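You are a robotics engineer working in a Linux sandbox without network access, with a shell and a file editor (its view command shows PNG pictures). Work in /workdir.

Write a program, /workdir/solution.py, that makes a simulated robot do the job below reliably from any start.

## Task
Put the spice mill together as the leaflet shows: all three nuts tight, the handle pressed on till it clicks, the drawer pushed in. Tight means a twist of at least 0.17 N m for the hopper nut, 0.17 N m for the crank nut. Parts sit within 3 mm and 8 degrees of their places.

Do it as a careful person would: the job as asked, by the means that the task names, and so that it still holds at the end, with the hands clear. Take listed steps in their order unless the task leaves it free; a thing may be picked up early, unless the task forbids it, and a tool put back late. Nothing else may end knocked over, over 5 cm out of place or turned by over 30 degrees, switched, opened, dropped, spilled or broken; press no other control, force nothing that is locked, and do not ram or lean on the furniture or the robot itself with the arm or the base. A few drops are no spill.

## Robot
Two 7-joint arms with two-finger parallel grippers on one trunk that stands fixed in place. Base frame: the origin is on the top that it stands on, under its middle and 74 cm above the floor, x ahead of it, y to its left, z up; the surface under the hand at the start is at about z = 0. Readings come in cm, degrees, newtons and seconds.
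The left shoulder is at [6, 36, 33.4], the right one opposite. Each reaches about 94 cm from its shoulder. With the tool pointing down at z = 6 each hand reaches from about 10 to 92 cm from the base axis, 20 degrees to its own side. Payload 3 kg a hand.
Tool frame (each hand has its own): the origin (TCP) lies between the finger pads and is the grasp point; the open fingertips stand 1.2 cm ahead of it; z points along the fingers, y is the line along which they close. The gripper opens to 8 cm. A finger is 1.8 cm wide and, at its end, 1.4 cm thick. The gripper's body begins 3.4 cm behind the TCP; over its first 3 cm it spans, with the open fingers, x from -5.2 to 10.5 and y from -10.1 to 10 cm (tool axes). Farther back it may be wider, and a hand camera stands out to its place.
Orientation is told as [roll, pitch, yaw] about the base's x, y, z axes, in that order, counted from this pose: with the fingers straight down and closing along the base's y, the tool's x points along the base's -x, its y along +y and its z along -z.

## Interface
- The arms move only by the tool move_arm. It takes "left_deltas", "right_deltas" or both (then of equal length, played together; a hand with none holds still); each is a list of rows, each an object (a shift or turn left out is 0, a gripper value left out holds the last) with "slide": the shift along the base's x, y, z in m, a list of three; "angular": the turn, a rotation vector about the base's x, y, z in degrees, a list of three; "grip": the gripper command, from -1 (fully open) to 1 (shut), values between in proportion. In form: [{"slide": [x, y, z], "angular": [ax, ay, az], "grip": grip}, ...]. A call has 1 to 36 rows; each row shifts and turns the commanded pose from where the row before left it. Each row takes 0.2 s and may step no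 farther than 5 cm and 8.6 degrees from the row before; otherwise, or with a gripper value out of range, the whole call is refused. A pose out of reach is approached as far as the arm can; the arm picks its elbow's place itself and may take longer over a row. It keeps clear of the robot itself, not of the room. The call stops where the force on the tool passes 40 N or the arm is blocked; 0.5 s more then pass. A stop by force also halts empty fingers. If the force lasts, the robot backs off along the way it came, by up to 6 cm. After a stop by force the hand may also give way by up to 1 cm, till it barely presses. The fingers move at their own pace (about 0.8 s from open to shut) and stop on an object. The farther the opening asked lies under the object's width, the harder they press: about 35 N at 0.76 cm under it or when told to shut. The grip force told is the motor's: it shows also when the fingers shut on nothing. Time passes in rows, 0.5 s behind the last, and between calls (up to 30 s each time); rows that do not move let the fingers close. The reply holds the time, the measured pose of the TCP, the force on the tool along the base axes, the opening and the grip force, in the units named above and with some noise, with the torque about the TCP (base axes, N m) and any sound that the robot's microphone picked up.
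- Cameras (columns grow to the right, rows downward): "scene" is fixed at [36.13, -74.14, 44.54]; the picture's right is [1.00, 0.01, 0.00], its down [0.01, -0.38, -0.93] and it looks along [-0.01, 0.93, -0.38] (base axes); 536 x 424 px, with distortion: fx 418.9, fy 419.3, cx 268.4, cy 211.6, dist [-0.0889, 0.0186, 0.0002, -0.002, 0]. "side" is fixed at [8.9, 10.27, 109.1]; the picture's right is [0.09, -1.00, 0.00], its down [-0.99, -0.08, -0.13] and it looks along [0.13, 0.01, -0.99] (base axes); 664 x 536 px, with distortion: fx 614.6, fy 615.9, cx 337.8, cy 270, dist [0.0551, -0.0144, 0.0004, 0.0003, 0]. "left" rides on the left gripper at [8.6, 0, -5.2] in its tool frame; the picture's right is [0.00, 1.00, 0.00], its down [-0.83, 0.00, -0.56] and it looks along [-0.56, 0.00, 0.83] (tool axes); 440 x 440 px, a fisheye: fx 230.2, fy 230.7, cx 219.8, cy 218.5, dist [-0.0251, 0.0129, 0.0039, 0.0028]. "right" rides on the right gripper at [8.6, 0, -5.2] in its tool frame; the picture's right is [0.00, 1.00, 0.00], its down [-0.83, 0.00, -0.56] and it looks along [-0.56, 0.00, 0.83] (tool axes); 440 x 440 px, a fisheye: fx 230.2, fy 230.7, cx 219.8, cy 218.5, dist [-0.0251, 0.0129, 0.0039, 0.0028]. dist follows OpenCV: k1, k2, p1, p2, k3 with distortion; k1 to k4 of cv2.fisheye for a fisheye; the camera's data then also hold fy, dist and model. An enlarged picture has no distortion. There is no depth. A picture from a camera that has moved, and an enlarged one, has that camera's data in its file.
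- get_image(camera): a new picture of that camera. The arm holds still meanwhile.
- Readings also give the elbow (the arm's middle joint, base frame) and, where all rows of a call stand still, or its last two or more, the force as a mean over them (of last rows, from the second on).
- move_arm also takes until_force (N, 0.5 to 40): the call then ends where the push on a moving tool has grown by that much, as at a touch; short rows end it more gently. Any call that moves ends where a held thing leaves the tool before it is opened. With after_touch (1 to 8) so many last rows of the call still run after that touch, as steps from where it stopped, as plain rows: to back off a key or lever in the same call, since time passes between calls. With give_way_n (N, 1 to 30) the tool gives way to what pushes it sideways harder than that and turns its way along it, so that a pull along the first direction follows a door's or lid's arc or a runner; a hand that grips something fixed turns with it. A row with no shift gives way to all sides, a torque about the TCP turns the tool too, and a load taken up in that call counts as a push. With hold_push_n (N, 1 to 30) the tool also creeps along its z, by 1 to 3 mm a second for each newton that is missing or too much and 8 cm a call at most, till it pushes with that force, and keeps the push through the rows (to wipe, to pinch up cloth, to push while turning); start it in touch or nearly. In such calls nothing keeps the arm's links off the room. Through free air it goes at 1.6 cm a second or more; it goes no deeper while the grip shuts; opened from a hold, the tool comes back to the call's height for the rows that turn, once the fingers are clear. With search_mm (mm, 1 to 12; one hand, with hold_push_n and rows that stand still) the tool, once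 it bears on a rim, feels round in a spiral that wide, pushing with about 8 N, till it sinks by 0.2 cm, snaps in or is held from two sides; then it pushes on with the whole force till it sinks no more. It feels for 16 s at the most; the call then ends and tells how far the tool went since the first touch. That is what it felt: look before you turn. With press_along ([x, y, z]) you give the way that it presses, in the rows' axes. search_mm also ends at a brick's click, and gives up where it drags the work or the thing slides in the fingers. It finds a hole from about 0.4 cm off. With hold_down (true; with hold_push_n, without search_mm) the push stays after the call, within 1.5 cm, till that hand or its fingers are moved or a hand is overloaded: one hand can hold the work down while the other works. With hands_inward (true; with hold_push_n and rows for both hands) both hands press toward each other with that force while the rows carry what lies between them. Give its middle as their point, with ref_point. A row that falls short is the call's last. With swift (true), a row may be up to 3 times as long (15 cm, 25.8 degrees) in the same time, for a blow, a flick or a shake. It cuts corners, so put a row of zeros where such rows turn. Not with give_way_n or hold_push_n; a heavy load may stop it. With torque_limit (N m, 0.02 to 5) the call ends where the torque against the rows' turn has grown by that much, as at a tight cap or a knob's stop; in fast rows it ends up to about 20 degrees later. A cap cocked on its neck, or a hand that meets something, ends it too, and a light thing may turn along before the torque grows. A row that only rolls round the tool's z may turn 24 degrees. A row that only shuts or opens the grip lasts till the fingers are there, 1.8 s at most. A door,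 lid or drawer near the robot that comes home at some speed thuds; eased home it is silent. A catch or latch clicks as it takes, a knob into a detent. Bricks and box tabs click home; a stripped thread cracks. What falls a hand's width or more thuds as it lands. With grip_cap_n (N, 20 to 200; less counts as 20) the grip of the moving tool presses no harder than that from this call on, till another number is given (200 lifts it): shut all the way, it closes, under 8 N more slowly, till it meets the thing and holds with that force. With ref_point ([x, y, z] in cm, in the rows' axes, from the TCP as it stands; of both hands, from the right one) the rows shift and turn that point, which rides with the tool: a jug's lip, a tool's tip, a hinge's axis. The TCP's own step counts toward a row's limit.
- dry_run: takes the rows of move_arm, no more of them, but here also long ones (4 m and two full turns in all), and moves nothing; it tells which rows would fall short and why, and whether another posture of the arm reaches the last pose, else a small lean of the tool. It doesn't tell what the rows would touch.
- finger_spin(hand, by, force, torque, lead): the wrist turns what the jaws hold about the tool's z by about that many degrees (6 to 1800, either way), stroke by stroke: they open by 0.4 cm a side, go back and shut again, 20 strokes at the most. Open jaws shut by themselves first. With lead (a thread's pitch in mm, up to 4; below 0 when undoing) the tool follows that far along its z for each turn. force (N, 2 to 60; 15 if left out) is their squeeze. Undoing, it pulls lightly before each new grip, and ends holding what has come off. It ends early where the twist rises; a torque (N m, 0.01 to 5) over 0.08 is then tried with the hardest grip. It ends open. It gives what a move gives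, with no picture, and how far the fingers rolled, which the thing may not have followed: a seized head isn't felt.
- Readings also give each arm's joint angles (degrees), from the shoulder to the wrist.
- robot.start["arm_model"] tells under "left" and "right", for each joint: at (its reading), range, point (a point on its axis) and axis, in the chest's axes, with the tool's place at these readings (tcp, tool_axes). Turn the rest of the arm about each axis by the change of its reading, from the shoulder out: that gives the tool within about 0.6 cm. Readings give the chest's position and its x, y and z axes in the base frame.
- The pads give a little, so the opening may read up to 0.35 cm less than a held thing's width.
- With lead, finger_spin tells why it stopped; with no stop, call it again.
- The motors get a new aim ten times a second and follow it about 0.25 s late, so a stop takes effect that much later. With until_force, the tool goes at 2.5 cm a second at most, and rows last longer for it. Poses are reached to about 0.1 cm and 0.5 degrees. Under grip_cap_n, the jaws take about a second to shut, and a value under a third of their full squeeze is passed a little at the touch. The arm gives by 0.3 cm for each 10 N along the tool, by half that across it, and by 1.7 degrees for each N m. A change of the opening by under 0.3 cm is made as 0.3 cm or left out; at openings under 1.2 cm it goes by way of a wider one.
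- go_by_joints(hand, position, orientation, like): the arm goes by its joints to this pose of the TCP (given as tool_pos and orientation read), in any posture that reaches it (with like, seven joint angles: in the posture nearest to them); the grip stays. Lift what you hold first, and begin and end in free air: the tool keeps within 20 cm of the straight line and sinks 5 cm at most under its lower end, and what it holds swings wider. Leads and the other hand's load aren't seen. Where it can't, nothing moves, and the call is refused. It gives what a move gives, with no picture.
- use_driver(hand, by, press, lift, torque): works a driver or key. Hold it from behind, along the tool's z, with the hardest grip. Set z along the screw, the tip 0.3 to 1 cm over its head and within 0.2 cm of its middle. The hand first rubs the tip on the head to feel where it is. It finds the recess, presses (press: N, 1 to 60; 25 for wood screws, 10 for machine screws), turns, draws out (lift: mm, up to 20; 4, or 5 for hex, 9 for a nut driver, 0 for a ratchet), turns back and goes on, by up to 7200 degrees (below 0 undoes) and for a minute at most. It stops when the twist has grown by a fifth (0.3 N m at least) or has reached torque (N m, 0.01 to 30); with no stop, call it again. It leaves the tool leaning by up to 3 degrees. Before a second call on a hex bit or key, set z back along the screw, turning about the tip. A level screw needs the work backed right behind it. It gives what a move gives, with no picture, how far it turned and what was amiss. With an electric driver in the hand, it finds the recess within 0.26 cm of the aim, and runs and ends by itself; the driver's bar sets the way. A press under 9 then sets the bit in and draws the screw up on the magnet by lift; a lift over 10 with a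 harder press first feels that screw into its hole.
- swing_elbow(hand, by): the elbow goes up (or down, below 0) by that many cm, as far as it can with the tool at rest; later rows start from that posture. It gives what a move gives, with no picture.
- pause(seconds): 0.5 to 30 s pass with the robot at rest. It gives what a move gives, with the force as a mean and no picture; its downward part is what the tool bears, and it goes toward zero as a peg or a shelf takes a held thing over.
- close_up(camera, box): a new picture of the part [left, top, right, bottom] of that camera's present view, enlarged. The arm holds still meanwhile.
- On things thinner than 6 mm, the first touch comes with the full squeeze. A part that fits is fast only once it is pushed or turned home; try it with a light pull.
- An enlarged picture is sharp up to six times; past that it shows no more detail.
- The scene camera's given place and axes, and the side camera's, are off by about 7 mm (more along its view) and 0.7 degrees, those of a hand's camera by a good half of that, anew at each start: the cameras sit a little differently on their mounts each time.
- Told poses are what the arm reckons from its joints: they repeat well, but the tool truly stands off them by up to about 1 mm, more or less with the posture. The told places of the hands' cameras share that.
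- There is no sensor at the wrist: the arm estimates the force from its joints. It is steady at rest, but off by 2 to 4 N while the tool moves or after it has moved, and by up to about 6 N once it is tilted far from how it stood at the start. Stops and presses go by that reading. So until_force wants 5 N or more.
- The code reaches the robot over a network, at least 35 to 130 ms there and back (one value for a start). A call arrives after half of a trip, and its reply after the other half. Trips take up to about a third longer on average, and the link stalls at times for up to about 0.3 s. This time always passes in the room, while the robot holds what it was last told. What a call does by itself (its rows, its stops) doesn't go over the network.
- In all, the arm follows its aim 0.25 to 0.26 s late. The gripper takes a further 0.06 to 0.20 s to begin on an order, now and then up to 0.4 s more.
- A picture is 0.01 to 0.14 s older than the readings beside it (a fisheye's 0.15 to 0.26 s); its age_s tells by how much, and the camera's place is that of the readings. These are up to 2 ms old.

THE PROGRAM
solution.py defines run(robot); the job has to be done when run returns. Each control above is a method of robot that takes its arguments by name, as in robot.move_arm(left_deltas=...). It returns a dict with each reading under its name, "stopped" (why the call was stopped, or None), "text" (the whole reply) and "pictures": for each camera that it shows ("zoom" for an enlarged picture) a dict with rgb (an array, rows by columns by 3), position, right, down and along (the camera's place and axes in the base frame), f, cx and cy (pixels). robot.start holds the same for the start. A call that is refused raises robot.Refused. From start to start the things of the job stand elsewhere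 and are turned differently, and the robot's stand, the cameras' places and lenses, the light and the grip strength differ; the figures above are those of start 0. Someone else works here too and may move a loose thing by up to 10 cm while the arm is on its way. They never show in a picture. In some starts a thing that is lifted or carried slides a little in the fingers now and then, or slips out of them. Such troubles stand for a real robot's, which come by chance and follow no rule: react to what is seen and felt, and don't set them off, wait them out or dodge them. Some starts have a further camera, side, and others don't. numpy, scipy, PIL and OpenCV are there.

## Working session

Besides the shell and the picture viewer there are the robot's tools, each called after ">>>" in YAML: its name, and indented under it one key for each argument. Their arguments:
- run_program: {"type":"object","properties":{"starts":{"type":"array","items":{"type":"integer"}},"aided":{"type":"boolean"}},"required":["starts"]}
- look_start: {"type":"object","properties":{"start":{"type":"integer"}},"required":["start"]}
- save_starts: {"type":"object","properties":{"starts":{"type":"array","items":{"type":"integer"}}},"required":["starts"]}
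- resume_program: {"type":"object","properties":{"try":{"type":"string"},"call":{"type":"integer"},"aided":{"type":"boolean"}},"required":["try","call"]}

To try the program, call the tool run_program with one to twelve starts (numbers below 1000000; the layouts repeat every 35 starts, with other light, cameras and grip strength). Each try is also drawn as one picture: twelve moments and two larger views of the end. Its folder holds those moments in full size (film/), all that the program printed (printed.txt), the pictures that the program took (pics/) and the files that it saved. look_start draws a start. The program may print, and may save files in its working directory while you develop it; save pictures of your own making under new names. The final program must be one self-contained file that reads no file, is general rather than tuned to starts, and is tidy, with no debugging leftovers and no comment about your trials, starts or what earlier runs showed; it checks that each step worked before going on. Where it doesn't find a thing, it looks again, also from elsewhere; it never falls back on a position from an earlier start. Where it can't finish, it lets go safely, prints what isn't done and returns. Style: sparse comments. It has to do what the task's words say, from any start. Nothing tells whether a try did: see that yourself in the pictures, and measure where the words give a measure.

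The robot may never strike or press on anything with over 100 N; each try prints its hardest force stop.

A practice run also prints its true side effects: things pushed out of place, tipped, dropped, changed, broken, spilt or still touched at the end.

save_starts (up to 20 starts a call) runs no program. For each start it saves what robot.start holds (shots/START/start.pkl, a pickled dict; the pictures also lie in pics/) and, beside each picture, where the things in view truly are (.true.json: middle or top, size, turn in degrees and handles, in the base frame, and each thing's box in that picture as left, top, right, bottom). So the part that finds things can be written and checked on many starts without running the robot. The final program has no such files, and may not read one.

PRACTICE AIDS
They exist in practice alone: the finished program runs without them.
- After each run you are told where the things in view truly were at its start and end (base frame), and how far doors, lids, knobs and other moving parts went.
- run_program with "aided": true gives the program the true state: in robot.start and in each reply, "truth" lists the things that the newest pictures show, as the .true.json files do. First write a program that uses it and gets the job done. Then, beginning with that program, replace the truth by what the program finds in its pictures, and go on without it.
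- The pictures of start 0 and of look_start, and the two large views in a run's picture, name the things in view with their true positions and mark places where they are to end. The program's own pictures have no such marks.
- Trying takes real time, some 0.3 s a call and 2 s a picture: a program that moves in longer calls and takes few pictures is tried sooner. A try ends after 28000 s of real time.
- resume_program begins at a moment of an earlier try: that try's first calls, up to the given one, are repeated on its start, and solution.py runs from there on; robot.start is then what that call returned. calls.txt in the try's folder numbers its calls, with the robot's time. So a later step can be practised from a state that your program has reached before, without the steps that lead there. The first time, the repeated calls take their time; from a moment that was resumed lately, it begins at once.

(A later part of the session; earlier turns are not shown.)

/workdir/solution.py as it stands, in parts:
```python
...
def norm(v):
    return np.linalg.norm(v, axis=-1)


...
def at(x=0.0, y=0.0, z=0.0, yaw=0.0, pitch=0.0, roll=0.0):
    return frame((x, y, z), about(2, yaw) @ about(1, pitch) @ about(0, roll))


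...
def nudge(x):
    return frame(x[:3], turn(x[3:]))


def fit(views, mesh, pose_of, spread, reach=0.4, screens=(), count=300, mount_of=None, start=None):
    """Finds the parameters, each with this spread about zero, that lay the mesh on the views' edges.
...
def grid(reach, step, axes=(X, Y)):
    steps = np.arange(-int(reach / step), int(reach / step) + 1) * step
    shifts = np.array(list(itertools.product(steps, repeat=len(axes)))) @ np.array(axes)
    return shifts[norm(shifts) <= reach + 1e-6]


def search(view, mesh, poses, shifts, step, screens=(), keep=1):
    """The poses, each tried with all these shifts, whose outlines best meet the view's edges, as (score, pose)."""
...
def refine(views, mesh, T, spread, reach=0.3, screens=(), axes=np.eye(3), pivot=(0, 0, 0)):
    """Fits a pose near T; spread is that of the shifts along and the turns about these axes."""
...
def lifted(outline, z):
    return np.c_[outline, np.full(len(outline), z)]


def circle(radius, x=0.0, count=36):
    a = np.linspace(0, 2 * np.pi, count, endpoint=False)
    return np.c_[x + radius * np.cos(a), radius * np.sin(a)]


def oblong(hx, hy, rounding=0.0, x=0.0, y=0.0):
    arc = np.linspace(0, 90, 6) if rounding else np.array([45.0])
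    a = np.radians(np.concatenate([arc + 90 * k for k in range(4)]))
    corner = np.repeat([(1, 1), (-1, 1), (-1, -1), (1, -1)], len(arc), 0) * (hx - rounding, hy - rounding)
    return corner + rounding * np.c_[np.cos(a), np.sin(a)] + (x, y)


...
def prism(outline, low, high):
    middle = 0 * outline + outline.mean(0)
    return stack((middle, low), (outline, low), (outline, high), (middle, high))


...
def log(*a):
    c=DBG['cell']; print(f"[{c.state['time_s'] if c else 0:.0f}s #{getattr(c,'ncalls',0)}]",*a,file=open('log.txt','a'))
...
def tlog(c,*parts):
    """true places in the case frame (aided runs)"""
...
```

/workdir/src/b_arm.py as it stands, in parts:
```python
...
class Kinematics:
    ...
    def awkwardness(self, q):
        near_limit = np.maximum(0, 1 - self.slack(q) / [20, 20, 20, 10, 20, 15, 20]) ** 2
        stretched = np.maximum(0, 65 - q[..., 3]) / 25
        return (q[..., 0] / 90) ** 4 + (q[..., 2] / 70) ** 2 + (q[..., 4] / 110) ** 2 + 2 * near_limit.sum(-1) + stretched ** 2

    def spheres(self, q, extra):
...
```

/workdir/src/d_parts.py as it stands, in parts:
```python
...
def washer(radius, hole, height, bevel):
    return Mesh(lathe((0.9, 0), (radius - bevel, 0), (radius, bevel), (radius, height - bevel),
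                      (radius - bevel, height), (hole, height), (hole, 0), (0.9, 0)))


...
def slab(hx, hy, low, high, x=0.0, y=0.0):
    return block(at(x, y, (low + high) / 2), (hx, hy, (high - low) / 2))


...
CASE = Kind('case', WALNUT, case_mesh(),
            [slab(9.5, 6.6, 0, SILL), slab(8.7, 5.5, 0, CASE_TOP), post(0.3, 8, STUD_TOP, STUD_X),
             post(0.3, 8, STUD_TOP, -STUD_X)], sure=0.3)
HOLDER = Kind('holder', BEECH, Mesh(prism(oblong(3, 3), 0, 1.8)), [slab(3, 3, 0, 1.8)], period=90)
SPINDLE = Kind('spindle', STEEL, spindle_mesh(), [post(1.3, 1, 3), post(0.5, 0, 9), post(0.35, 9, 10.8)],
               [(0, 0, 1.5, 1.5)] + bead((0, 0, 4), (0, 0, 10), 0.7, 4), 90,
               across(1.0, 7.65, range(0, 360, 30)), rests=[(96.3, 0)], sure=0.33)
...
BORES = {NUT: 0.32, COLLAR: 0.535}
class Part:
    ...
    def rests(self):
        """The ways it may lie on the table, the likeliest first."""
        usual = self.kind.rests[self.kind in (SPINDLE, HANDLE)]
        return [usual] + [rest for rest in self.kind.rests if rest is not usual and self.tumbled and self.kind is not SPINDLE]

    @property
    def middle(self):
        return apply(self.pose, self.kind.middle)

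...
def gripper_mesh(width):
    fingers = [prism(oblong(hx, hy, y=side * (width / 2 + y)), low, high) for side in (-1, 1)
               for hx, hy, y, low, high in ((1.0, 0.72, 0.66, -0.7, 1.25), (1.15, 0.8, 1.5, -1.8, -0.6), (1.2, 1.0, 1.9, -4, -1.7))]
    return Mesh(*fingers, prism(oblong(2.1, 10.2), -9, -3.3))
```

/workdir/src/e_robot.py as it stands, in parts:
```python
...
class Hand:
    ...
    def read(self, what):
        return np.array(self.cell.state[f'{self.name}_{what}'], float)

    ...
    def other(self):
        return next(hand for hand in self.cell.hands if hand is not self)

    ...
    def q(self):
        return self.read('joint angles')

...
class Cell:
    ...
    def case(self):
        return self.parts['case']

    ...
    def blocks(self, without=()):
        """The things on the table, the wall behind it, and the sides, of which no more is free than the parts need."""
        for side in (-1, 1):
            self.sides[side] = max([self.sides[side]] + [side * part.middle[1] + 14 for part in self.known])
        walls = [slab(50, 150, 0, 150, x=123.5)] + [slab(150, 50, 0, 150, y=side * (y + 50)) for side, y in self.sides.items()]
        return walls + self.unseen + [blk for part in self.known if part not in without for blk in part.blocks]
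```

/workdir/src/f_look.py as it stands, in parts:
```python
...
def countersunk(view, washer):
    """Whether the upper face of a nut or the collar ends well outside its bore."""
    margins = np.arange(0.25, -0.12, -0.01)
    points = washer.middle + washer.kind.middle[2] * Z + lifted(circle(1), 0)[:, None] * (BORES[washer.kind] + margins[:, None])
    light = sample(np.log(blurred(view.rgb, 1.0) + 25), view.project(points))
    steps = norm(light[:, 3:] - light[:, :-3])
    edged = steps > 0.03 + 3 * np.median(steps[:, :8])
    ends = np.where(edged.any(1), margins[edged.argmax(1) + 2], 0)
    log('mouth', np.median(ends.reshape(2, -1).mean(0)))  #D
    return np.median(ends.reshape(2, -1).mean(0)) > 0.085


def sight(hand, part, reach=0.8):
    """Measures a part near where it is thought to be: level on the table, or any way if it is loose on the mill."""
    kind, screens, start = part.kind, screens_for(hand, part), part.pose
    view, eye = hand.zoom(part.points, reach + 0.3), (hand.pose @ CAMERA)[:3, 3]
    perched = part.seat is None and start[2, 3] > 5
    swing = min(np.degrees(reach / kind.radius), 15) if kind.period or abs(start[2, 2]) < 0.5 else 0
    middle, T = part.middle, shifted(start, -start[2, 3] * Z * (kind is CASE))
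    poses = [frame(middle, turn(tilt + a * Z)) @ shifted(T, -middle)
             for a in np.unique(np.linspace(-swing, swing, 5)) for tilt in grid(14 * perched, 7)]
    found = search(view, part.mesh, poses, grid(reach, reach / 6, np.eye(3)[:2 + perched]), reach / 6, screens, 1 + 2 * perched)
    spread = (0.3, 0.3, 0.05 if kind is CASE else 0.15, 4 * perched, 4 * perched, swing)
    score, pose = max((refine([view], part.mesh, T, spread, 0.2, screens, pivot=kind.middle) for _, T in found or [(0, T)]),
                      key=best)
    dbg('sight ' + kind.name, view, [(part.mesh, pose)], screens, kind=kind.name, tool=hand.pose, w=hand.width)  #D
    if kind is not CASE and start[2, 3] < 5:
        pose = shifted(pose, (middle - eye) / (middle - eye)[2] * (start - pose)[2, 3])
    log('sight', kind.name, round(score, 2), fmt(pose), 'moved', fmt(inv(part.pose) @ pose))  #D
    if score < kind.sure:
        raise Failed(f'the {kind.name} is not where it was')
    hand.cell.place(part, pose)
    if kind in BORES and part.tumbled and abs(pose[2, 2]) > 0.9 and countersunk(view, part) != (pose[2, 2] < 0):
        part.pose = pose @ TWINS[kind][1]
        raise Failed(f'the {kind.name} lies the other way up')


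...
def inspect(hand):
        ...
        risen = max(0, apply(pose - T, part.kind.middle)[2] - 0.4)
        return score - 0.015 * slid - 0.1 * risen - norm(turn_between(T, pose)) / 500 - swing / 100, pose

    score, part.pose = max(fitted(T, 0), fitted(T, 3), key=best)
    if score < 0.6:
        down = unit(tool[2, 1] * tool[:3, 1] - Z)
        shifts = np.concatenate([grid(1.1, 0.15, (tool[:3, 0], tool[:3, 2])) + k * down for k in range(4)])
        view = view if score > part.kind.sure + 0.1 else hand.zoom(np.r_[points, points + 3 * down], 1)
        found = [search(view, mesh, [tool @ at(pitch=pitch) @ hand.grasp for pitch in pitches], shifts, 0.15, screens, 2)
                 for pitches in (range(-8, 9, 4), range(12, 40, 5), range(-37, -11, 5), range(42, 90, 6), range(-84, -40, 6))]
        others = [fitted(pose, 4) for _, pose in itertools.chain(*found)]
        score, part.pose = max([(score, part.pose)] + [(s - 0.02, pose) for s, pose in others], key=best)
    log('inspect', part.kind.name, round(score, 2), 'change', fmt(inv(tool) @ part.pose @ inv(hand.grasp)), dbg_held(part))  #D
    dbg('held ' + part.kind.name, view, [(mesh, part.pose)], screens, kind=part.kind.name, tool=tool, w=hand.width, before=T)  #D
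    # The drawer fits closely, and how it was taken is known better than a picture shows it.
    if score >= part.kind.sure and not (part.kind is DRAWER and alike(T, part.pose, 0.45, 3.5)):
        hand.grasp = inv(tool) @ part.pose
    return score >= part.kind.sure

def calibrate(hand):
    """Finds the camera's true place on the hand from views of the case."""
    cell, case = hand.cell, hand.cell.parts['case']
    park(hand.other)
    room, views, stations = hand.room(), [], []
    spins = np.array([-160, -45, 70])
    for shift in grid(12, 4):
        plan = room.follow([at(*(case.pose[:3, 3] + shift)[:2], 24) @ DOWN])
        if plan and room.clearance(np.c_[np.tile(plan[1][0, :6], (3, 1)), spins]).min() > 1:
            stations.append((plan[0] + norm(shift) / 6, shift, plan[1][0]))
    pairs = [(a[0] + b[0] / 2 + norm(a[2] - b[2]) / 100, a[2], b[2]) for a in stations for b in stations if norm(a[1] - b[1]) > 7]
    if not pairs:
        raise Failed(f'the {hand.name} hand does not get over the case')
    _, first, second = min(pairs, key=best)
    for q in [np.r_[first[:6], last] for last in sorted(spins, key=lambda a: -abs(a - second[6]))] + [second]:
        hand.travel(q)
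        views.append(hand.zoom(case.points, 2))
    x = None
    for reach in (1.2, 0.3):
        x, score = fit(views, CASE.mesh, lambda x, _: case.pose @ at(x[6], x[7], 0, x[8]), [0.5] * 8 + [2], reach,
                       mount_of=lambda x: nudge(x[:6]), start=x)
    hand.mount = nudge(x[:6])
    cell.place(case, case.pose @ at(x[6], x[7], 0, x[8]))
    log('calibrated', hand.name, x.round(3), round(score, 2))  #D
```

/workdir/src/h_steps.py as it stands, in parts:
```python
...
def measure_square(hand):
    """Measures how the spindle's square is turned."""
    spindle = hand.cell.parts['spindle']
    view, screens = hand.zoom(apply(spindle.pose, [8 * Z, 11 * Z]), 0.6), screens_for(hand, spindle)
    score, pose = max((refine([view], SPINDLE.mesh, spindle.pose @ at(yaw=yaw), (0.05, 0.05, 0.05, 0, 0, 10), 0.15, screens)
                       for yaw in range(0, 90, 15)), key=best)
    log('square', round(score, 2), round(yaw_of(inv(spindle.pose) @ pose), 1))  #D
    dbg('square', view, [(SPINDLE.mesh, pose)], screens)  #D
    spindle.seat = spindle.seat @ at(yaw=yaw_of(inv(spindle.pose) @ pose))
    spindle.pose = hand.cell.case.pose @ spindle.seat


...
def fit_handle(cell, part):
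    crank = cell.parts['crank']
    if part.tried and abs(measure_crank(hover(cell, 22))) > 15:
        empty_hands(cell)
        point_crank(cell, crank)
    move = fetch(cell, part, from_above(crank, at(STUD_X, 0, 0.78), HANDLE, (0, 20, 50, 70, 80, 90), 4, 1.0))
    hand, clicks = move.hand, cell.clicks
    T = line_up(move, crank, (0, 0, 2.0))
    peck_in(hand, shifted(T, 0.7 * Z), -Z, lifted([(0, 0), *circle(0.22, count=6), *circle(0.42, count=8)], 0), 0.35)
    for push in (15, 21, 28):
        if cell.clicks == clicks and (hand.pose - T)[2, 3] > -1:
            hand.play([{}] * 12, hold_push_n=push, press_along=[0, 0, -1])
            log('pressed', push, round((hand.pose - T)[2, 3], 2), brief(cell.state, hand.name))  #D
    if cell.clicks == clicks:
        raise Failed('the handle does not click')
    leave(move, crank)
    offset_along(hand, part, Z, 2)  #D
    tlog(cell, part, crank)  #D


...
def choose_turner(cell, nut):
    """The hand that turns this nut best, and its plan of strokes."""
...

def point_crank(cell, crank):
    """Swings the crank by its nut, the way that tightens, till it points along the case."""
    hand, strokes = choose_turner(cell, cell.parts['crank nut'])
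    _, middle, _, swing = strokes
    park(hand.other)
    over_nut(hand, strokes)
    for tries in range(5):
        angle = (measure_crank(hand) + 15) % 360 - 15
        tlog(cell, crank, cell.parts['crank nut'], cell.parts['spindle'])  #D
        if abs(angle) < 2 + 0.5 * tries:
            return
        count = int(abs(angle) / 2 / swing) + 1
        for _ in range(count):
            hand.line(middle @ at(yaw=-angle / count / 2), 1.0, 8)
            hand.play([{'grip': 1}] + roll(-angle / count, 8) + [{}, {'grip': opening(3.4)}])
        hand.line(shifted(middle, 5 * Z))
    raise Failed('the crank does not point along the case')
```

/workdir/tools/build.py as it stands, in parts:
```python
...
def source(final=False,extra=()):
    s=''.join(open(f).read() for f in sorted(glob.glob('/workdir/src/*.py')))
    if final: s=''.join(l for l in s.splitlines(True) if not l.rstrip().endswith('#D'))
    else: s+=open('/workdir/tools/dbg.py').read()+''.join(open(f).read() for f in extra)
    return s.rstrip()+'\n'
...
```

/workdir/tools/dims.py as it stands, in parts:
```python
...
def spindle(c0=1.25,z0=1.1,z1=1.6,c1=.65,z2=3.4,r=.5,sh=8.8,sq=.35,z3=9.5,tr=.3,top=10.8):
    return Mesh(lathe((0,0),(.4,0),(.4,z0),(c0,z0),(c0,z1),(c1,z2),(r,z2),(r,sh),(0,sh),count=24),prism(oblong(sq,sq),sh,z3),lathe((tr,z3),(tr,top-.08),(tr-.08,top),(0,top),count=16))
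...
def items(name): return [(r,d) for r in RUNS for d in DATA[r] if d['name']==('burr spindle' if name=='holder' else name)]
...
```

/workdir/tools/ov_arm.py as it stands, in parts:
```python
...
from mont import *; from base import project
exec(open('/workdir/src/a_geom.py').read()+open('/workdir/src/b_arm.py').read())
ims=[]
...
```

```bash
cd /workdir; cat src/j_find.py src/k_run.py; cat tools/dbg.py
```

```text
# ---------------------------------------------------------------- finding things

WORKTOP, SURE = slab(39, 76, -1, 1, x=33), 0.5
LOOKOUTS = [(42, 18), (42, 46), (30, 2), (52, 34), (26, 56)]


def grown(mask, by):
    return cv2.dilate(mask.astype(np.uint8), np.ones((2 * by + 1,) * 2, np.uint8)) > 0


def likeness(colour, tint):
    """Which of these colours suit the tint; glare may pale it."""
    cast, hue, full = colour[..., :2], unit(np.array(tint[:2])), norm(np.array(tint[:2]))
    depth = np.clip(cast @ hue, min(0.5 * full, 0.2), 1.6 * full)
    off = norm(cast - depth[..., None] * hue)
    return (off < (0.06 + 0.15 * depth if full else 0.13)) & (colour[..., 2] < tint.bright)


class Outlook:
    """A hand's wide picture of the table, with the pixels that no known thing covers and their colours."""

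    def __init__(self, hand, view, known):
        self.hand, self.view, self.eye = hand, view, view.pose[:3, 3]
        self.free = self.uncovered(known)
        light = np.log(blurred(view.rgb, 0.7) + 8)
        shade, cast = light.mean(2), -np.diff(light, axis=2)
        self.detail = np.abs(shade - blurred(shade, 2))
        grey = self.free & (norm(cast) < 0.3) & (blurred(self.detail, 2) < 0.025)
        values = np.dstack([cast, shade])
        usual = np.median(values[grey], 0) if grey.any() else np.zeros(3)
        bare = (grey & (norm(cast - usual[:2]) < 0.17))[..., None]
        self.colour = values - (blurred(values * bare, 12) + 0.02 * usual) / (blurred(bare, 12)[..., None] + 0.02)

    def ground(self, uv, z=0.0):
        rays = self.view.rays(uv)
        return self.eye + rays * (z - self.eye[2]) / np.minimum(rays[..., 2:], -0.1)

    def uncovered(self, known):
        hand, cell = self.hand, self.hand.cell
        uv = np.stack(np.meshgrid(*(np.arange(2, n, 5.0) for n in self.view.size)), -1)
        ground = self.ground(uv)
        free = self.view.inside(uv) & (norm(ground - self.eye) < 1.9 * self.eye[2]) & (block_distance(WORKTOP, ground) < 0)
        points = ground[free]
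        rays = np.linspace(points, self.eye, 40)
        hidden = np.min([block_distance(blk, rays) for blk in cell.stand], (0, 1)) < 0.3
        for blk in (blk for part in known for blk in part.blocks):
            hidden |= block_distance(blk, rays[:int((blk[0][2, 3] + blk[1][2]) * 40 / self.eye[2]) + 9]).min(0) < 0.1
        centres, radii = hand.other.arm.spheres(hand.other.q, hand.other.riders())
        hidden |= (norm(np.cross(unit(points - self.eye)[:, None], centres[0] - self.eye)) < radii).any(1)
        for mesh, T in hand.screens:
            hidden |= mesh.hides(apply(inv(T), self.eye), apply(inv(T), points))
        free[free] = ~hidden
        return ~grown(~free.repeat(5, 0).repeat(5, 1), 2)

    def shape(self, mesh, pose):
        mask = np.zeros(self.free.shape, np.uint8)
        for corners in self.view.project(apply(pose, mesh.triangles)).round().astype(np.int32):
            cv2.fillConvexPoly(mask, corners, 1)
        return mask > 0

    def spots(self, kind):
        """Places on the table with a blob of this kind's colour and about its size."""
        like = likeness(self.colour, kind.tint) & self.free
        like = like * np.minimum(self.detail / 0.04, 1) ** 2 if kind.tint is STEEL else like
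        sigma = 0.4 * kind.radius * self.view.focal[0] / self.eye[2]
        xx, xy, yy = (cv2.Sobel(blurred(like, sigma), cv2.CV_32F, 2 - k, k) * sigma ** 2 / 4 for k in range(3))
        strength = -(xx + yy) / 2 - 0.8 * np.hypot((xx - yy) / 2, xy)
        peak = (strength > 0.012) & (strength == cv2.dilate(strength, np.ones((int(3 * sigma) | 1,) * 2, np.uint8)))
        uv = np.argwhere(peak & self.free)[np.argsort(-strength[peak & self.free])[:10], ::-1]
        return self.ground(uv, min(kind.middle[2], 0.55 * kind.radius))

    def suits(self, kind, pose):
        """Whether a part at this pose is mostly in view, has its kind's colour and stands on the grey table."""
        shape = self.shape(kind.mesh, pose)
        around = grown(shape, 10) & ~grown(shape, 3) & self.free
        if not around.any() or self.view.inside(self.view.project(apply(pose, kind.mesh.points))).mean() < 0.85:
            DBG['shares'] = 0, 0, 0  #D
            return False
        like, grey = likeness(self.colour[shape], kind.tint), likeness(self.colour[around], STEEL)
        DBG['shares'] = self.free[shape].mean(), like.mean(), grey.mean()  #D
        return self.free[shape].mean() > 0.55 and like.mean() > kind.tint.share and grey.mean() > 0.75


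def match(view, part, spot, reach, screens):
    """The pose near this spot in which the part best suits the picture, as (score, pose)."""
    kind, rests = part.kind, part.rests
    step, found, results = max(reach / 9, 0.15), [], [(0.0, None)]
    for rest in rests:
        period = 360 if abs(rest[2, 2]) < 0.9 else kind.period or 1
        yaws = np.linspace(0, period, int(np.radians(period) * kind.radius / step / 2.5) + 1, endpoint=False)
        for sector in np.array_split(yaws, max(period // 90, 1)):
            poses = [at(*spot[:2], 0, yaw) @ rest for yaw in sector]
            found += [(score, T, rest) for score, T in search(view, part.mesh, poses, grid(reach, step), step, screens)]
    for _, T, rest in sorted(found, key=best)[-4:]:
        score, T = refine([view], part.mesh, T, (0.4, 0.4, 0, 0, 0, 8), 1.5 * step, screens, pivot=kind.middle)
        results.append((score - 0.06 * (rest is not rests[0]), T))
    return max(results, key=best)


def locate(outlook, part):
    """Tries the likeliest places for the part in enlarged pictures; returns its pose, or None."""
    hand, kind = outlook.hand, part.kind
    spots = [*outlook.spots(kind), *([] if part.pose is None else [part.middle])]
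    guesses = [match(outlook.view, part, spot, 0.5 * kind.radius + 0.6, hand.screens) for spot in spots]
    guesses = [guess for guess in guesses if guess[0] > 0.35 and outlook.suits(kind, guess[1])]
    for first, pose in sorted(guesses, key=best, reverse=True)[:3]:
        view = hand.zoom(apply(pose, part.mesh.points), 1.5)
        score, pose = match(view, part, apply(pose, kind.middle), 1.3, hand.screens)
        dbg_found(outlook, part, view, first, score, pose)  #D
        if score > SURE - 0.1 * (kind is CASE) and outlook.suits(kind, pose):
            return pose


def locate_leaflet(outlook, part):
    view, screens = outlook.view, outlook.hand.screens
    poses = [at(x, y, 0, yaw) for x in (44, 52, 60) for y in range(-48, 49, 8) for yaw in range(-105, -74, 3)]
    poses = [T for T in poses if view.inside(view.project(apply(T, part.kind.mesh.points))).mean() > 0.7]
    found = search(view, part.kind.mesh, poses, grid(5.8, 0.5), 0.5, screens, 4) if poses else []
    fits = [refine([view], part.kind.mesh, T, (1, 1, 0.3, 0.5, 0.5, 3), 1.0, screens) for _, T in found]
    score, pose = max(fits, key=best, default=(0, None))
    dbg_found(outlook, part, view, score, score, pose)  #D
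    return at(*pose[:2, 3], 0, yaw_of(pose)) if score > SURE + 0.08 else None


def locate_spindle(outlook, part):
    """The spindle stands in its holder, or else it lies on the table."""
    hand, holder = outlook.hand, outlook.hand.cell.parts['holder']
    if holder.pose is not None and norm((holder.middle - outlook.eye)[:2]) < 0.8 * outlook.eye[2]:
        standing = Part(SPINDLE, holder.pose @ IN_HOLDER)
        if outlook.view.inside(outlook.view.project(standing.points)).all():
            view, screens = hand.zoom(standing.points), hand.screens + [(HOLDER.mesh, holder.pose)]
            score, pose = refine([view], SPINDLE.mesh, standing.pose, (0.2, 0.2, 0, 0, 0, 10), 0.3, screens)
            dbg_found(outlook, part, view, score, score, pose)  #D
            if score > 0.4:
                return pose
    return locate(outlook, part) if part.tumbled else None


def scan(hand, wanted):
    """Looks for the wanted parts from where the hand stands, and takes those it finds off the list.

    A part that was taken for a piece of a bigger one goes back on the list.
    """
    cell, view = hand.cell, hand.picture()
    dbg('wide', view, tool=hand.pose, w=hand.width, hand=hand.name, qs=[g.q for g in cell.hands])  #D
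    for part in [part for part in cell.parts.values() if part in wanted]:
        known = [other for other in cell.known if (other if other.seat is None else cell.case) not in wanted]
        lesser = [other for other in known if cell.unseen and other.kind.radius < part.kind.radius and other.kind is not HOLDER]
        outlook = Outlook(hand, view, [other for other in known if other not in lesser])
        pose = {LEAFLET: locate_leaflet, SPINDLE: locate_spindle}.get(part.kind, locate)(outlook, part)
        if pose is not None:
            axis, twin = TWINS.get(part.kind, (0, np.eye(4)))
            cell.place(part, pose if part.pose is None or pose[:3, axis] @ part.pose[:3, axis] > 0 else pose @ twin)
            wanted.remove(part)
            wanted += [other for other in lesser if gap(part.blocks, other.middle[None]) < 0.8]


def find(cell, wanted, lookouts):
    """Goes from one lookout (point, distance, slant) to the next till the wanted parts are found."""
    wanted = list(wanted)
    for point, distance, slant in lookouts:
        if wanted:
            with contextlib.suppress(Failed):
                scan(look_at(cell, point, distance, slant, (0, 30, -30, 60, -60)), wanted)
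    if wanted:
        raise Failed('not found: ' + ', '.join(part.kind.name for part in wanted))


def all_lookouts(near):
    points = [np.array((x, side * y, 0)) for side in ((1, -1) if near[1] > 0 else (-1, 1)) for x, y in LOOKOUTS]
    return [(point, 44, 20) for point in points] + [(point + (-5, 7, 0), 36, 28) for point in points[::-1]]


def face_front(cell):
    """Tells the case's front from its back by the dark opening for the drawer."""
    case = cell.case
    x, z = np.meshgrid(np.arange(-8, 8.1, 0.25), np.arange(1.8, 4, 0.25))
    face = np.stack([x, 0 * x + FRONT, z], -1)
    for pose in sorted((case.pose, case.pose @ at(yaw=180)), key=lambda T: -T[0, 1]):
        with contextlib.suppress(Failed):
            hand = look_at(cell, apply(pose, (0, FRONT, 3)), 36, 32, yaw_of(pose) + np.array([90, 70, 110, 50, 130]))
            sight(hand, case)
            view = hand.zoom(apply(pose, face).reshape(-1, 3))
            red = np.log(sample(view.rgb[..., 0].astype(np.float32), view.project(apply(pose, face))) + 8)
            contrast = np.median(red[np.abs(x) < 3.5]) - np.median(red[np.abs(x) > 5])
            log('front', round(contrast, 2))  #D
            dbg('front', view)  #D
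            return cell.place(case, case.pose @ at(yaw=180 * ((contrast < -0.4) != (pose[:3, 0] @ case.pose[:3, 0] > 0))))
    raise Failed("the case's front is not seen")


def survey(cell):
    """Finds all things, keeping above what is not yet seen."""
    kinds = (LEAFLET, CASE, HOPPER, DRAWER, HOLDER, SPINDLE, NUT, NUT, COLLAR, CAP, RING, HANDLE, CRANK)
    for kind in kinds:
        cell.parts[kind.name + ' 2' * (kind.name in cell.parts)] = Part(kind)
    leaflet, case, *others = cell.parts.values()
    cell.unseen = [slab(100, 100, 0, 12), slab(30, 100, 0, 27, x=76)]
    for hand in cell.hands:
        hand.grip(8)
    find(cell, [leaflet], [((62, y, 8), distance, 52) for distance in (50, 42) for y in (10, -14, 30, -32)])
    cell.unseen.pop()
    find(cell, [case], all_lookouts(Y))
    for hand in cell.hands:
        calibrate(hand)
    face_front(cell)
    find(cell, others, all_lookouts(-Y))
    cell.unseen.pop()
    dbg_survey(cell)  #D


def find_again(cell):
    """Looks anew for the case and for the part that was last handled, unless a hand or the mill has it."""
    part = cell.suspect or cell.case
    part.tumbled = part.kind is not CASE
    for thing in dict.fromkeys([cell.case, cell.parts['holder'] if part.kind is SPINDLE else part, part]):
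        if thing.seat is not None or thing not in cell.known:
            continue
        if thing.pose[2, 3] > 5 and gap(cell.case.blocks, thing.points) < 9:
            with contextlib.suppress(Failed):
                sight(look_at(cell, thing.middle, 22, 30, range(0, 360, 30)), thing)
                continue
        point = thing.middle * (1, 1, 0)
        nearby = [(point + offset, 36, 20) for offset in (6 * X, 12 * Y, -12 * Y, -6 * X)]
        with contextlib.suppress(Failed):
            find(cell, [thing], nearby + all_lookouts(point))


# ---------------------------------------------------------------- the job

STEPS = [
    ('room round the case', 'case', make_room),
    ('spindle in its bearing', 'spindle', fit_spindle),
    ('burr ring in its pocket', 'burr ring', fit_ring),
    ('hopper on the case', 'hopper', fit_hopper),
    ('first hopper nut tight', 'hopper nut', fit_hopper_nut),
    ('second hopper nut tight', 'hopper nut 2', fit_hopper_nut),
    ('collar on the spindle', 'collar', fit_collar),
    ('crank on the square', 'crank', fit_crank),
    ('crank nut tight', 'crank nut', fit_crank_nut),
    ('crank along the case', 'crank', point_crank),
    ('handle pressed on', 'handle', fit_handle),
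    ('crank still along the case', 'crank', point_crank),
    ('drawer pushed in', 'drawer', fit_drawer),
    ('crank left along the case', 'crank', point_crank),
]


def withdraw(cell):
    """Takes both hands out of the work, opening the fingers if they hold no loose part."""
    for hand in cell.hands:
        with contextlib.suppress(Failed):
            if hand.way_out and not hand.held and hand.width > 0.5:
                hand.grip(min(hand.width + 1, 8))
            hand.back_out()


def recover(cell, tries):
    withdraw(cell)
    holder = next((hand for hand in cell.hands if hand.held), None)
    if holder and tries % 2 == 0:
        set_down(holder)
    find_again(cell)


def carry_out(cell, part, step):
    for tries in range(12):
        try:
            if tries:
                recover(cell, tries)
            return step(cell, part)
        except Failed as why:
            print(f'trying again: {why}')
            log('FAILED', why)  #D
    raise Failed('too many tries')


def clear_away(cell):
    withdraw(cell)
    for hand in cell.hands:
        with contextlib.suppress(Failed):
            if hand.held:
                set_down(hand)
            park(hand)


def assemble(cell, steps):
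    while steps:
        _, name, step = steps[0]
        log('STEP', steps[0][0])  #D
        carry_out(cell, cell.parts[name], step)
        steps.pop(0)
        checkpoint(cell, str(len(STEPS) - len(steps)))  #D


def run(robot):
    cell, steps = Cell(robot), list(STEPS)
    try:
        survey(cell)
        assemble(cell, steps)
    except Failed as why:
        print(f'stopping: {why}')
    clear_away(cell)
    print('not done: ' + ', '.join(title for title, _, _ in steps) if steps else 'the spice mill is together')

# ---- debugging (not in the final build)
import pickle, time, warnings
warnings.filterwarnings('ignore',message='Gimbal')
np.set_printoptions(suppress=True,linewidth=200)
DBG=dict(n=0,cell=None,save=True)
def fmt(T): return f"{T[:3,3].round(2)} ypr{(Rotation.from_matrix(T[:3,:3]).as_euler('ZYX',degrees=True).round(1)+0)}"
def log(*a):
    c=DBG['cell']; print(f"[{c.state['time_s'] if c else 0:.0f}s #{getattr(c,'ncalls',0)}]",*a,file=open('log.txt','a'))
def overlay(v,items,screens=(),scale=1.0):
    g=np.clip(np.log(.5)/np.log(np.clip(np.median(v.rgb)/255,.05,.9)),.55,1.2)
    im=cv2.resize((255*(v.rgb[:,:,::-1]/255.)**g).astype(np.uint8),None,fx=scale,fy=scale,interpolation=cv2.INTER_CUBIC)
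    for (mesh,T),col in zip(items,itertools.cycle([(255,255,0),(255,0,255),(0,255,0)])):
        p,_=traced(v,mesh,T,screens,130)
        for u in (v.project(apply(T,p))+.5)*scale-.5: cv2.circle(im,tuple((u*16).round().astype(int)),12,col,-1,cv2.LINE_AA,4)
    return im
def dbg(name,v,items=(),screens=(),**more):
    if not DBG['save']: return
    DBG['n']+=1; name=f"d{DBG['n']:03d}_{name.replace(' ','_')}"
    cv2.imwrite(name+'.png',overlay(v,items,screens))
    d=dict(rgb=v.rgb,told=v.told,mount=v.mount,focal=v.focal,centre=v.centre,lens=v.lens,dist=v.dist,poses=[T for _,T in items],**more)
    pickle.dump(d,open(name+'.pkl','wb'))
def mkview(d,mount=None):
    T=d['told']; return View(dict(rgb=d['rgb'],position=T[:3,3],right=T[:3,0],down=T[:3,1],along=T[:3,2],f=d['focal'][0],fy=d['focal'][1],cx=d['centre'][0],cy=d['centre'][1],model=d.get('lens'),dist=d.get('dist')),d.get('mount',np.eye(4)) if mount is None else mount)
def brief(r,h):
    t=[l for l in r['text'].splitlines() if not l.startswith(('left_','right_','chest','time_s','stops so far')) and 'joints allow' not in l]
    return f"pos{r[h+'_tool_pos']} o{r[h+'_orientation']} F{r[h+'_force']} M{r[h+'_moment']} w{r[h+'_width']} g{r[h+'_grip_force']}"
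TRUE={'spice mill case':(CASE,at()),'mill hopper':(HOPPER,at()),'burr spindle':(SPINDLE,at(z=.8)),'spindle holder':(HOLDER,at()),'burr ring':(RING,at()),'spindle collar':(COLLAR,at()),'hopper nut':(NUT,at()),'crank nut':(CAP,at()),'crank handle':(HANDLE,at(-1.75,0,1.4,pitch=94)),'mill crank':(CRANK,at(-3.58)),'mill drawer':(DRAWER,at(0,-3.3)),'mill leaflet':(LEAFLET,at(0,-9.6))}
def true_parts(things):
    P={}
    for t in things:
        k,o=TRUE[t['name']]; n=k.name if k.name not in P else k.name+' 2'
        P[n]=Part(k,at(*t['centre'][:2],0,t['yaw'])@o)
    if 'holder' not in P and 'spindle' in P: P['holder']=Part(HOLDER,P['spindle'].pose@at(z=-.8))
    return P
def dbg_call(cell,control,arguments,reply):
    DBG['cell']=cell; cell.ncalls=getattr(cell,'ncalls',0)+1
    if 'left_tool_pos' in reply:
        t=[l for l in reply['text'].splitlines() if not l.startswith(('left_','right_','chest','time_s','stops so far')) and 'joints allow' not in l]
        if t: log(control,'says',t)
    true_things(cell)
    if 'truth' in reply: DBG['truth']=reply['truth']['things'] if isinstance(reply['truth'],dict) else reply['truth']; moved(cell,DBG['truth'])
def watch(c):
    if 'truth' in DBG and DBG.get('watch',True): c.call('get_image',camera='scene')
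def moved(c,things):
    for t in things:
        k=TRUE.get(t['name'],(0,))[0]; ps=[p for p in c.parts.values() if p.kind is k and p.pose is not None]
        if not ps or any(h.held in ps for h in c.hands) or (t['centre'][2]>5.5 and k not in(SPINDLE,LEAFLET)) or any(p.seat is not None for p in ps if k is not NUT): continue
        d=min(norm((p.middle if k is not LEAFLET else apply(p.pose,(0,9.6,13.3)))[:2]-t['centre'][:2]) for p in ps); key=(t['name'],round(d/3))
        if d>1.6 and key not in DBG.setdefault('seen',set()):
            DBG['seen'].add(key); log('MOVED',t['name'],round(d,1),t['centre'],t['yaw'],t['tilt'],[h.pose[:3,3].round().tolist() for h in c.hands])
def tlog(c,*parts):
    """true places in the case frame (aided runs)"""
    if 'truth' not in DBG: return
    c.call('get_image',camera='scene'); th=DBG['truth']
    cs=[t for t in th if t['name']=='spice mill case']
    for t in th:
        if any(TRUE.get(t['name'],(0,))[0] is p.kind and norm(p.middle-t['centre'])<6 for p in parts):
            C=at(*cs[0]['centre'][:2],0,cs[0]['yaw']) if cs else c.case.pose
            log('  TRUE',t['name'],'rel',apply(inv(C),t['centre']).round(2),'yaw',round(wrap(t['yaw']-yaw_of(C))),'tilt',t['tilt'],t['foot_top_z'])
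KINDS={k.name:k for k in (CASE,HOLDER,SPINDLE,RING,HOPPER,NUT,COLLAR,CRANK,CAP,HANDLE,DRAWER,LEAFLET)}
def checkpoint(c,name):
    if not DBG['save']: return
    c.call('pause',seconds=.5); c.model=getattr(c,'model',None) or {k:c.robot.start[k] for k in('arm_model','chest position')}
    d=dict(model=c.model,lenses={n:dict(rgb=np.zeros((2,2,3),np.uint8),size=v.size,told=v.told,focal=v.focal,centre=v.centre,lens=v.lens,dist=v.dist) for n,v in c.lenses.items()},
           parts={n:(p.kind.name,p.pose,p.seat) for n,p in c.parts.items()},ncalls=c.ncalls,
           hands=[(h.mount,h.home,next((n for n,p in c.parts.items() if p is h.held),None),h.grasp,h.span) for h in c.hands])
    pickle.dump(d,open(f'ck_{name}.pkl','wb')); log('CHECKPOINT',name)
def make_cell(robot):
    if RESUME is None:
        c=Cell(robot); c.model={k:robot.start[k] for k in('arm_model','chest position')}; return c
    import base64; d=pickle.loads(base64.b64decode(RESUME))
    robot.start.update(d['model']); robot.start['pictures']={}
    c=Cell(robot); c.model=d['model']; c.ncalls=d['ncalls']
    for n,l in d['lenses'].items(): c.lenses[n]=mkview(l); c.lenses[n].size=l['size']
    for n,(k,pose,seat) in d['parts'].items(): c.parts[n]=Part(KINDS[k],pose); c.parts[n].seat=seat
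    if c.parts['hopper'].seat is not None: c.case.mesh=MILL.mesh
    for p in c.parts.values():
        if p.kind in(NUT,CAP) and p.seat is not None: p.to_turn=0
    for h,(h.mount,h.home,held,h.grasp,h.span) in zip(c.hands,d['hands']): h.held=c.parts.get(held)
    return c
def layout_truth(robot):
    th=robot.start['truth']; th=th['things'] if isinstance(th,dict) else th
    def d(L): return sum(min(norm(np.array(t['centre'])-u['centre']) for u in L if u['name']==t['name']) for t in th if t['name'] in TRUE and 'holder' not in t['name'])
    k=min(LAYOUTS,key=lambda k:d(LAYOUTS[k])); log('layout',k,round(d(LAYOUTS[k]),1)); return LAYOUTS[k]
LAYOUTS=None
RESUME=None
def true_things(c):
    if not hasattr(c,'things'):
        c.things=layout_truth(c.robot) if 'truth' in c.robot.start and LAYOUTS else []
    return c.things
def dbg_found(o,part,view,first,score,pose):
    if pose is None: return
    c=o.hand.cell; k=part.kind; ok=o.suits(k,pose) if k not in(LEAFLET,) else None
    ps=[p for p in true_parts(true_things(c)).values() if p.kind is k]; err=''
    if ps:
        p=min(ps,key=lambda p:norm(p.middle-apply(pose,k.middle))); d=norm(p.middle-apply(pose,k.middle))
        a=abs(wrap(yaw_of(pose)-yaw_of(p.pose),k.period)) if k.period else angle_between(pose[:3,2],p.pose[:3,2])
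        err=f"{'RIGHT' if d<1.5 else 'FALSE'} off {d:.1f} turned {a:.0f}"
    log('found',k.name,round(first,2),round(score,2),ok,np.round(DBG.get('shares',0),2),err,pose[:2,3].round())
    dbg('far '+k.name,view,[(k.mesh,pose)],o.hand.screens,kind=k.name,tool=o.hand.pose,w=o.hand.width,err=err,score=score)
def dbg_survey(c):
    c.model={k:c.robot.start[k] for k in('arm_model','chest position')}
    T=true_parts(true_things(c)); out=[]
    for n,p in c.parts.items():
        ts=[t for t in T.values() if t.kind is p.kind]
        if not ts: continue
        t=min(ts,key=lambda t:norm(t.middle-p.middle)); k=p.kind; d=norm(t.middle-p.middle)
        a=abs(wrap(yaw_of(t.pose)-yaw_of(p.pose),k.period)) if k.period else angle_between(t.pose[:3,2],p.pose[:3,2])
        if d>.4 or a>5: out.append(f'{n} {d:.1f} {a:.0f}')
    log('SURVEY',out); checkpoint(c,'cal')
def dbg_held(part):
    ts=[t for t in DBG.get('truth',()) if TRUE.get(t['name'],(0,))[0] is part.kind]
    if not ts: return ''
    t=min(ts,key=lambda t:norm(part.middle-t['centre']))
    return f"err {norm(part.middle-t['centre']):.1f} tilt {t['tilt']}/{angle_between(part.pose[:3,2],Z):.0f}"
def ylog(c,nut):
    if 'truth' not in DBG: return
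    for cam in ('scene','left','right'):
        c.call('get_image',camera=cam); th=DBG['truth']
        t=[t for t in th if t['name']==nut.kind.name and norm(nut.middle-t['centre'])<2]; b=[t['yaw'] for t in th if t['name']==('spice mill case' if nut.kind is NUT else 'mill crank')]
        if t and b: return log('NUTYAW',nut.kind.name,round(wrap(t[0]['yaw']-b[0])),c.case.pose[:2,3].round(2))
```

```bash
cd /workdir; cp -r src bak/src_061; cat > /tmp/e1.py <<'EOF'
from ed import *
S='/workdir/src/'
import os
def s(f,a,b):
    t=open(S+f).read(); assert t.count(a)==1,(f,a,t.count(a)); open(S+f,'w').write(t.replace(a,b))
s('f_look.py','''        x, score = fit(views, CASE.mesh, lambda x, _: case.pose @ at(x[6], x[7], 0, x[8]), [0.5] * 8 + [2], reach,
                       mount_of=lambda x: nudge(x[:6]), start=x)''','''        x, _ = fit(views, CASE.mesh, lambda x, _: case.pose @ at(x[6], x[7], 0, x[8]), [0.5] * 8 + [2], reach,
                   mount_of=lambda x: nudge(x[:6]), start=x)''')
s('f_look.py',"x.round(3), round(score, 2))  #D","x.round(3), round(_, 2))  #D")
s('h_steps.py','''    score, pose = max((refine([view], SPINDLE.mesh, spindle.pose @ at(yaw=yaw), (0.05, 0.05, 0.05, 0, 0, 10), 0.15, screens)
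                       for yaw in range(0, 90, 15)), key=best)
    log('square', round(score, 2),''','''    _, pose = max((refine([view], SPINDLE.mesh, spindle.pose @ at(yaw=yaw), (0.05, 0.05, 0.05, 0, 0, 10), 0.15, screens)
                   for yaw in range(0, 90, 15)), key=best)
    log('square', round(_, 2),''')
s('j_find.py','for first, pose in sorted(guesses','for _, pose in sorted(guesses')
s('j_find.py','view, first, score, pose)  #D','view, _, score, pose)  #D')
s('h_steps.py','''def point_crank(cell, crank):''','''def point_crank(cell, cap):''')
s('h_steps.py','''choose_turner(cell, cell.parts['crank nut'])''','''choose_turner(cell, cap)''')
s('h_steps.py','''        tlog(cell, crank, cell.parts['crank nut'], cell.parts['spindle'])  #D''','''        tlog(cell, cell.parts['crank'], cap, cell.parts['spindle'])  #D''')
s('h_steps.py','''        point_crank(cell, crank)''','''        point_crank(cell, cell.parts['crank nut'])''')
t=open(S+'k_run.py').read().replace("'crank', point_crank","'crank nut', point_crank"); open(S+'k_run.py','w').write(t)
s('b_arm.py','''        return (q[..., 0] / 90) ** 4 + (q[..., 2] / 70) ** 2 + (q[..., 4] / 110) ** 2 + 2 * near_limit.sum(-1) + stretched ** 2
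''','''        twisted = (q[..., 0] / 90) ** 4 + (q[..., 2] / 70) ** 2 + (q[..., 4] / 110) ** 2
        return twisted + 2 * near_limit.sum(-1) + stretched ** 2
''')
s('d_parts.py','''        return [usual] + [rest for rest in self.kind.rests if rest is not usual and self.tumbled and self.kind is not SPINDLE]
''','''        others = [rest for rest in self.kind.rests if rest is not usual]
        return [usual] + (others if self.tumbled and self.kind is not SPINDLE else [])
''')
s('d_parts.py','''    fingers = [prism(oblong(hx, hy, y=side * (width / 2 + y)), low, high) for side in (-1, 1)
               for hx, hy, y, low, high in ((1.0, 0.72, 0.66, -0.7, 1.25), (1.15, 0.8, 1.5, -1.8, -0.6), (1.2, 1.0, 1.9, -4, -1.7))]
''','''    pieces = (1.0, 0.72, 0.66, -0.7, 1.25), (1.15, 0.8, 1.5, -1.8, -0.6), (1.2, 1.0, 1.9, -4, -1.7)
    fingers = [prism(oblong(hx, hy, y=side * (width / 2 + y)), low, high)
               for side in (-1, 1) for hx, hy, y, low, high in pieces]
''')
s('e_robot.py','''        walls = [slab(50, 150, 0, 150, x=123.5)] + [slab(150, 50, 0, 150, y=side * (y + 50)) for side, y in self.sides.items()]
''','''        walls = [slab(50, 150, 0, 150, x=123.5)]
        walls += [slab(150, 50, 0, 150, y=side * (y + 50)) for side, y in self.sides.items()]
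''')
s('f_look.py','''    points = washer.middle + washer.kind.middle[2] * Z + lifted(circle(1), 0)[:, None] * (BORES[washer.kind] + margins[:, None])
''','''    top = washer.middle + washer.kind.middle[2] * Z
    points = top + lifted(circle(1), 0)[:, None] * (BORES[washer.kind] + margins[:, None])
''')
s('f_look.py','''    found = search(view, part.mesh, poses, grid(reach, reach / 6, np.eye(3)[:2 + perched]), reach / 6, screens, 1 + 2 * perched)
''','''    shifts = grid(reach, reach / 6, np.eye(3)[:2 + perched])
    found = search(view, part.mesh, poses, shifts, reach / 6, screens, 1 + 2 * perched)
''')
s('f_look.py','''        found = [search(view, mesh, [tool @ at(pitch=pitch) @ hand.grasp for pitch in pitches], shifts, 0.15, screens, 2)
                 for pitches in (range(-8, 9, 4), range(12, 40, 5), range(-37, -11, 5), range(42, 90, 6), range(-84, -40, 6))]
''','''        sectors = range(-8, 9, 4), range(12, 40, 5), range(-37, -11, 5), range(42, 90, 6), range(-84, -40, 6)
        found = [search(view, mesh, [tool @ at(pitch=pitch) @ hand.grasp for pitch in pitches], shifts, 0.15, screens, 2)
                 for pitches in sectors]
''')
s('f_look.py','''    pairs = [(a[0] + b[0] / 2 + norm(a[2] - b[2]) / 100, a[2], b[2]) for a in stations for b in stations if norm(a[1] - b[1]) > 7]
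''','''    pairs = [(a[0] + b[0] / 2 + norm(a[2] - b[2]) / 100, a[2], b[2])
             for a in stations for b in stations if norm(a[1] - b[1]) > 7]
''')
s('j_find.py','''        lesser = [other for other in known if cell.unseen and other.kind.radius < part.kind.radius and other.kind is not HOLDER]
''','''        lesser = [other for other in known
                  if cell.unseen and other.kind.radius < part.kind.radius and other.kind is not HOLDER]
''')
EOF
cd tools; PYTHONPATH=. python3 /tmp/e1.py; cd ..; python3 tools/build.py --final; awk 'length>125 {print FILENAME":"FNR": "$0}' solution.py; python3 -m pyflakes solution.py 2>&1 | head; grep -n "log(\|dbg\|DBG\|tlog\|truth\|pickle\|open(" solution.py | grep -v "np.log" | head
```

```text
2437 lines
python3.13: No module named pyflakes
```

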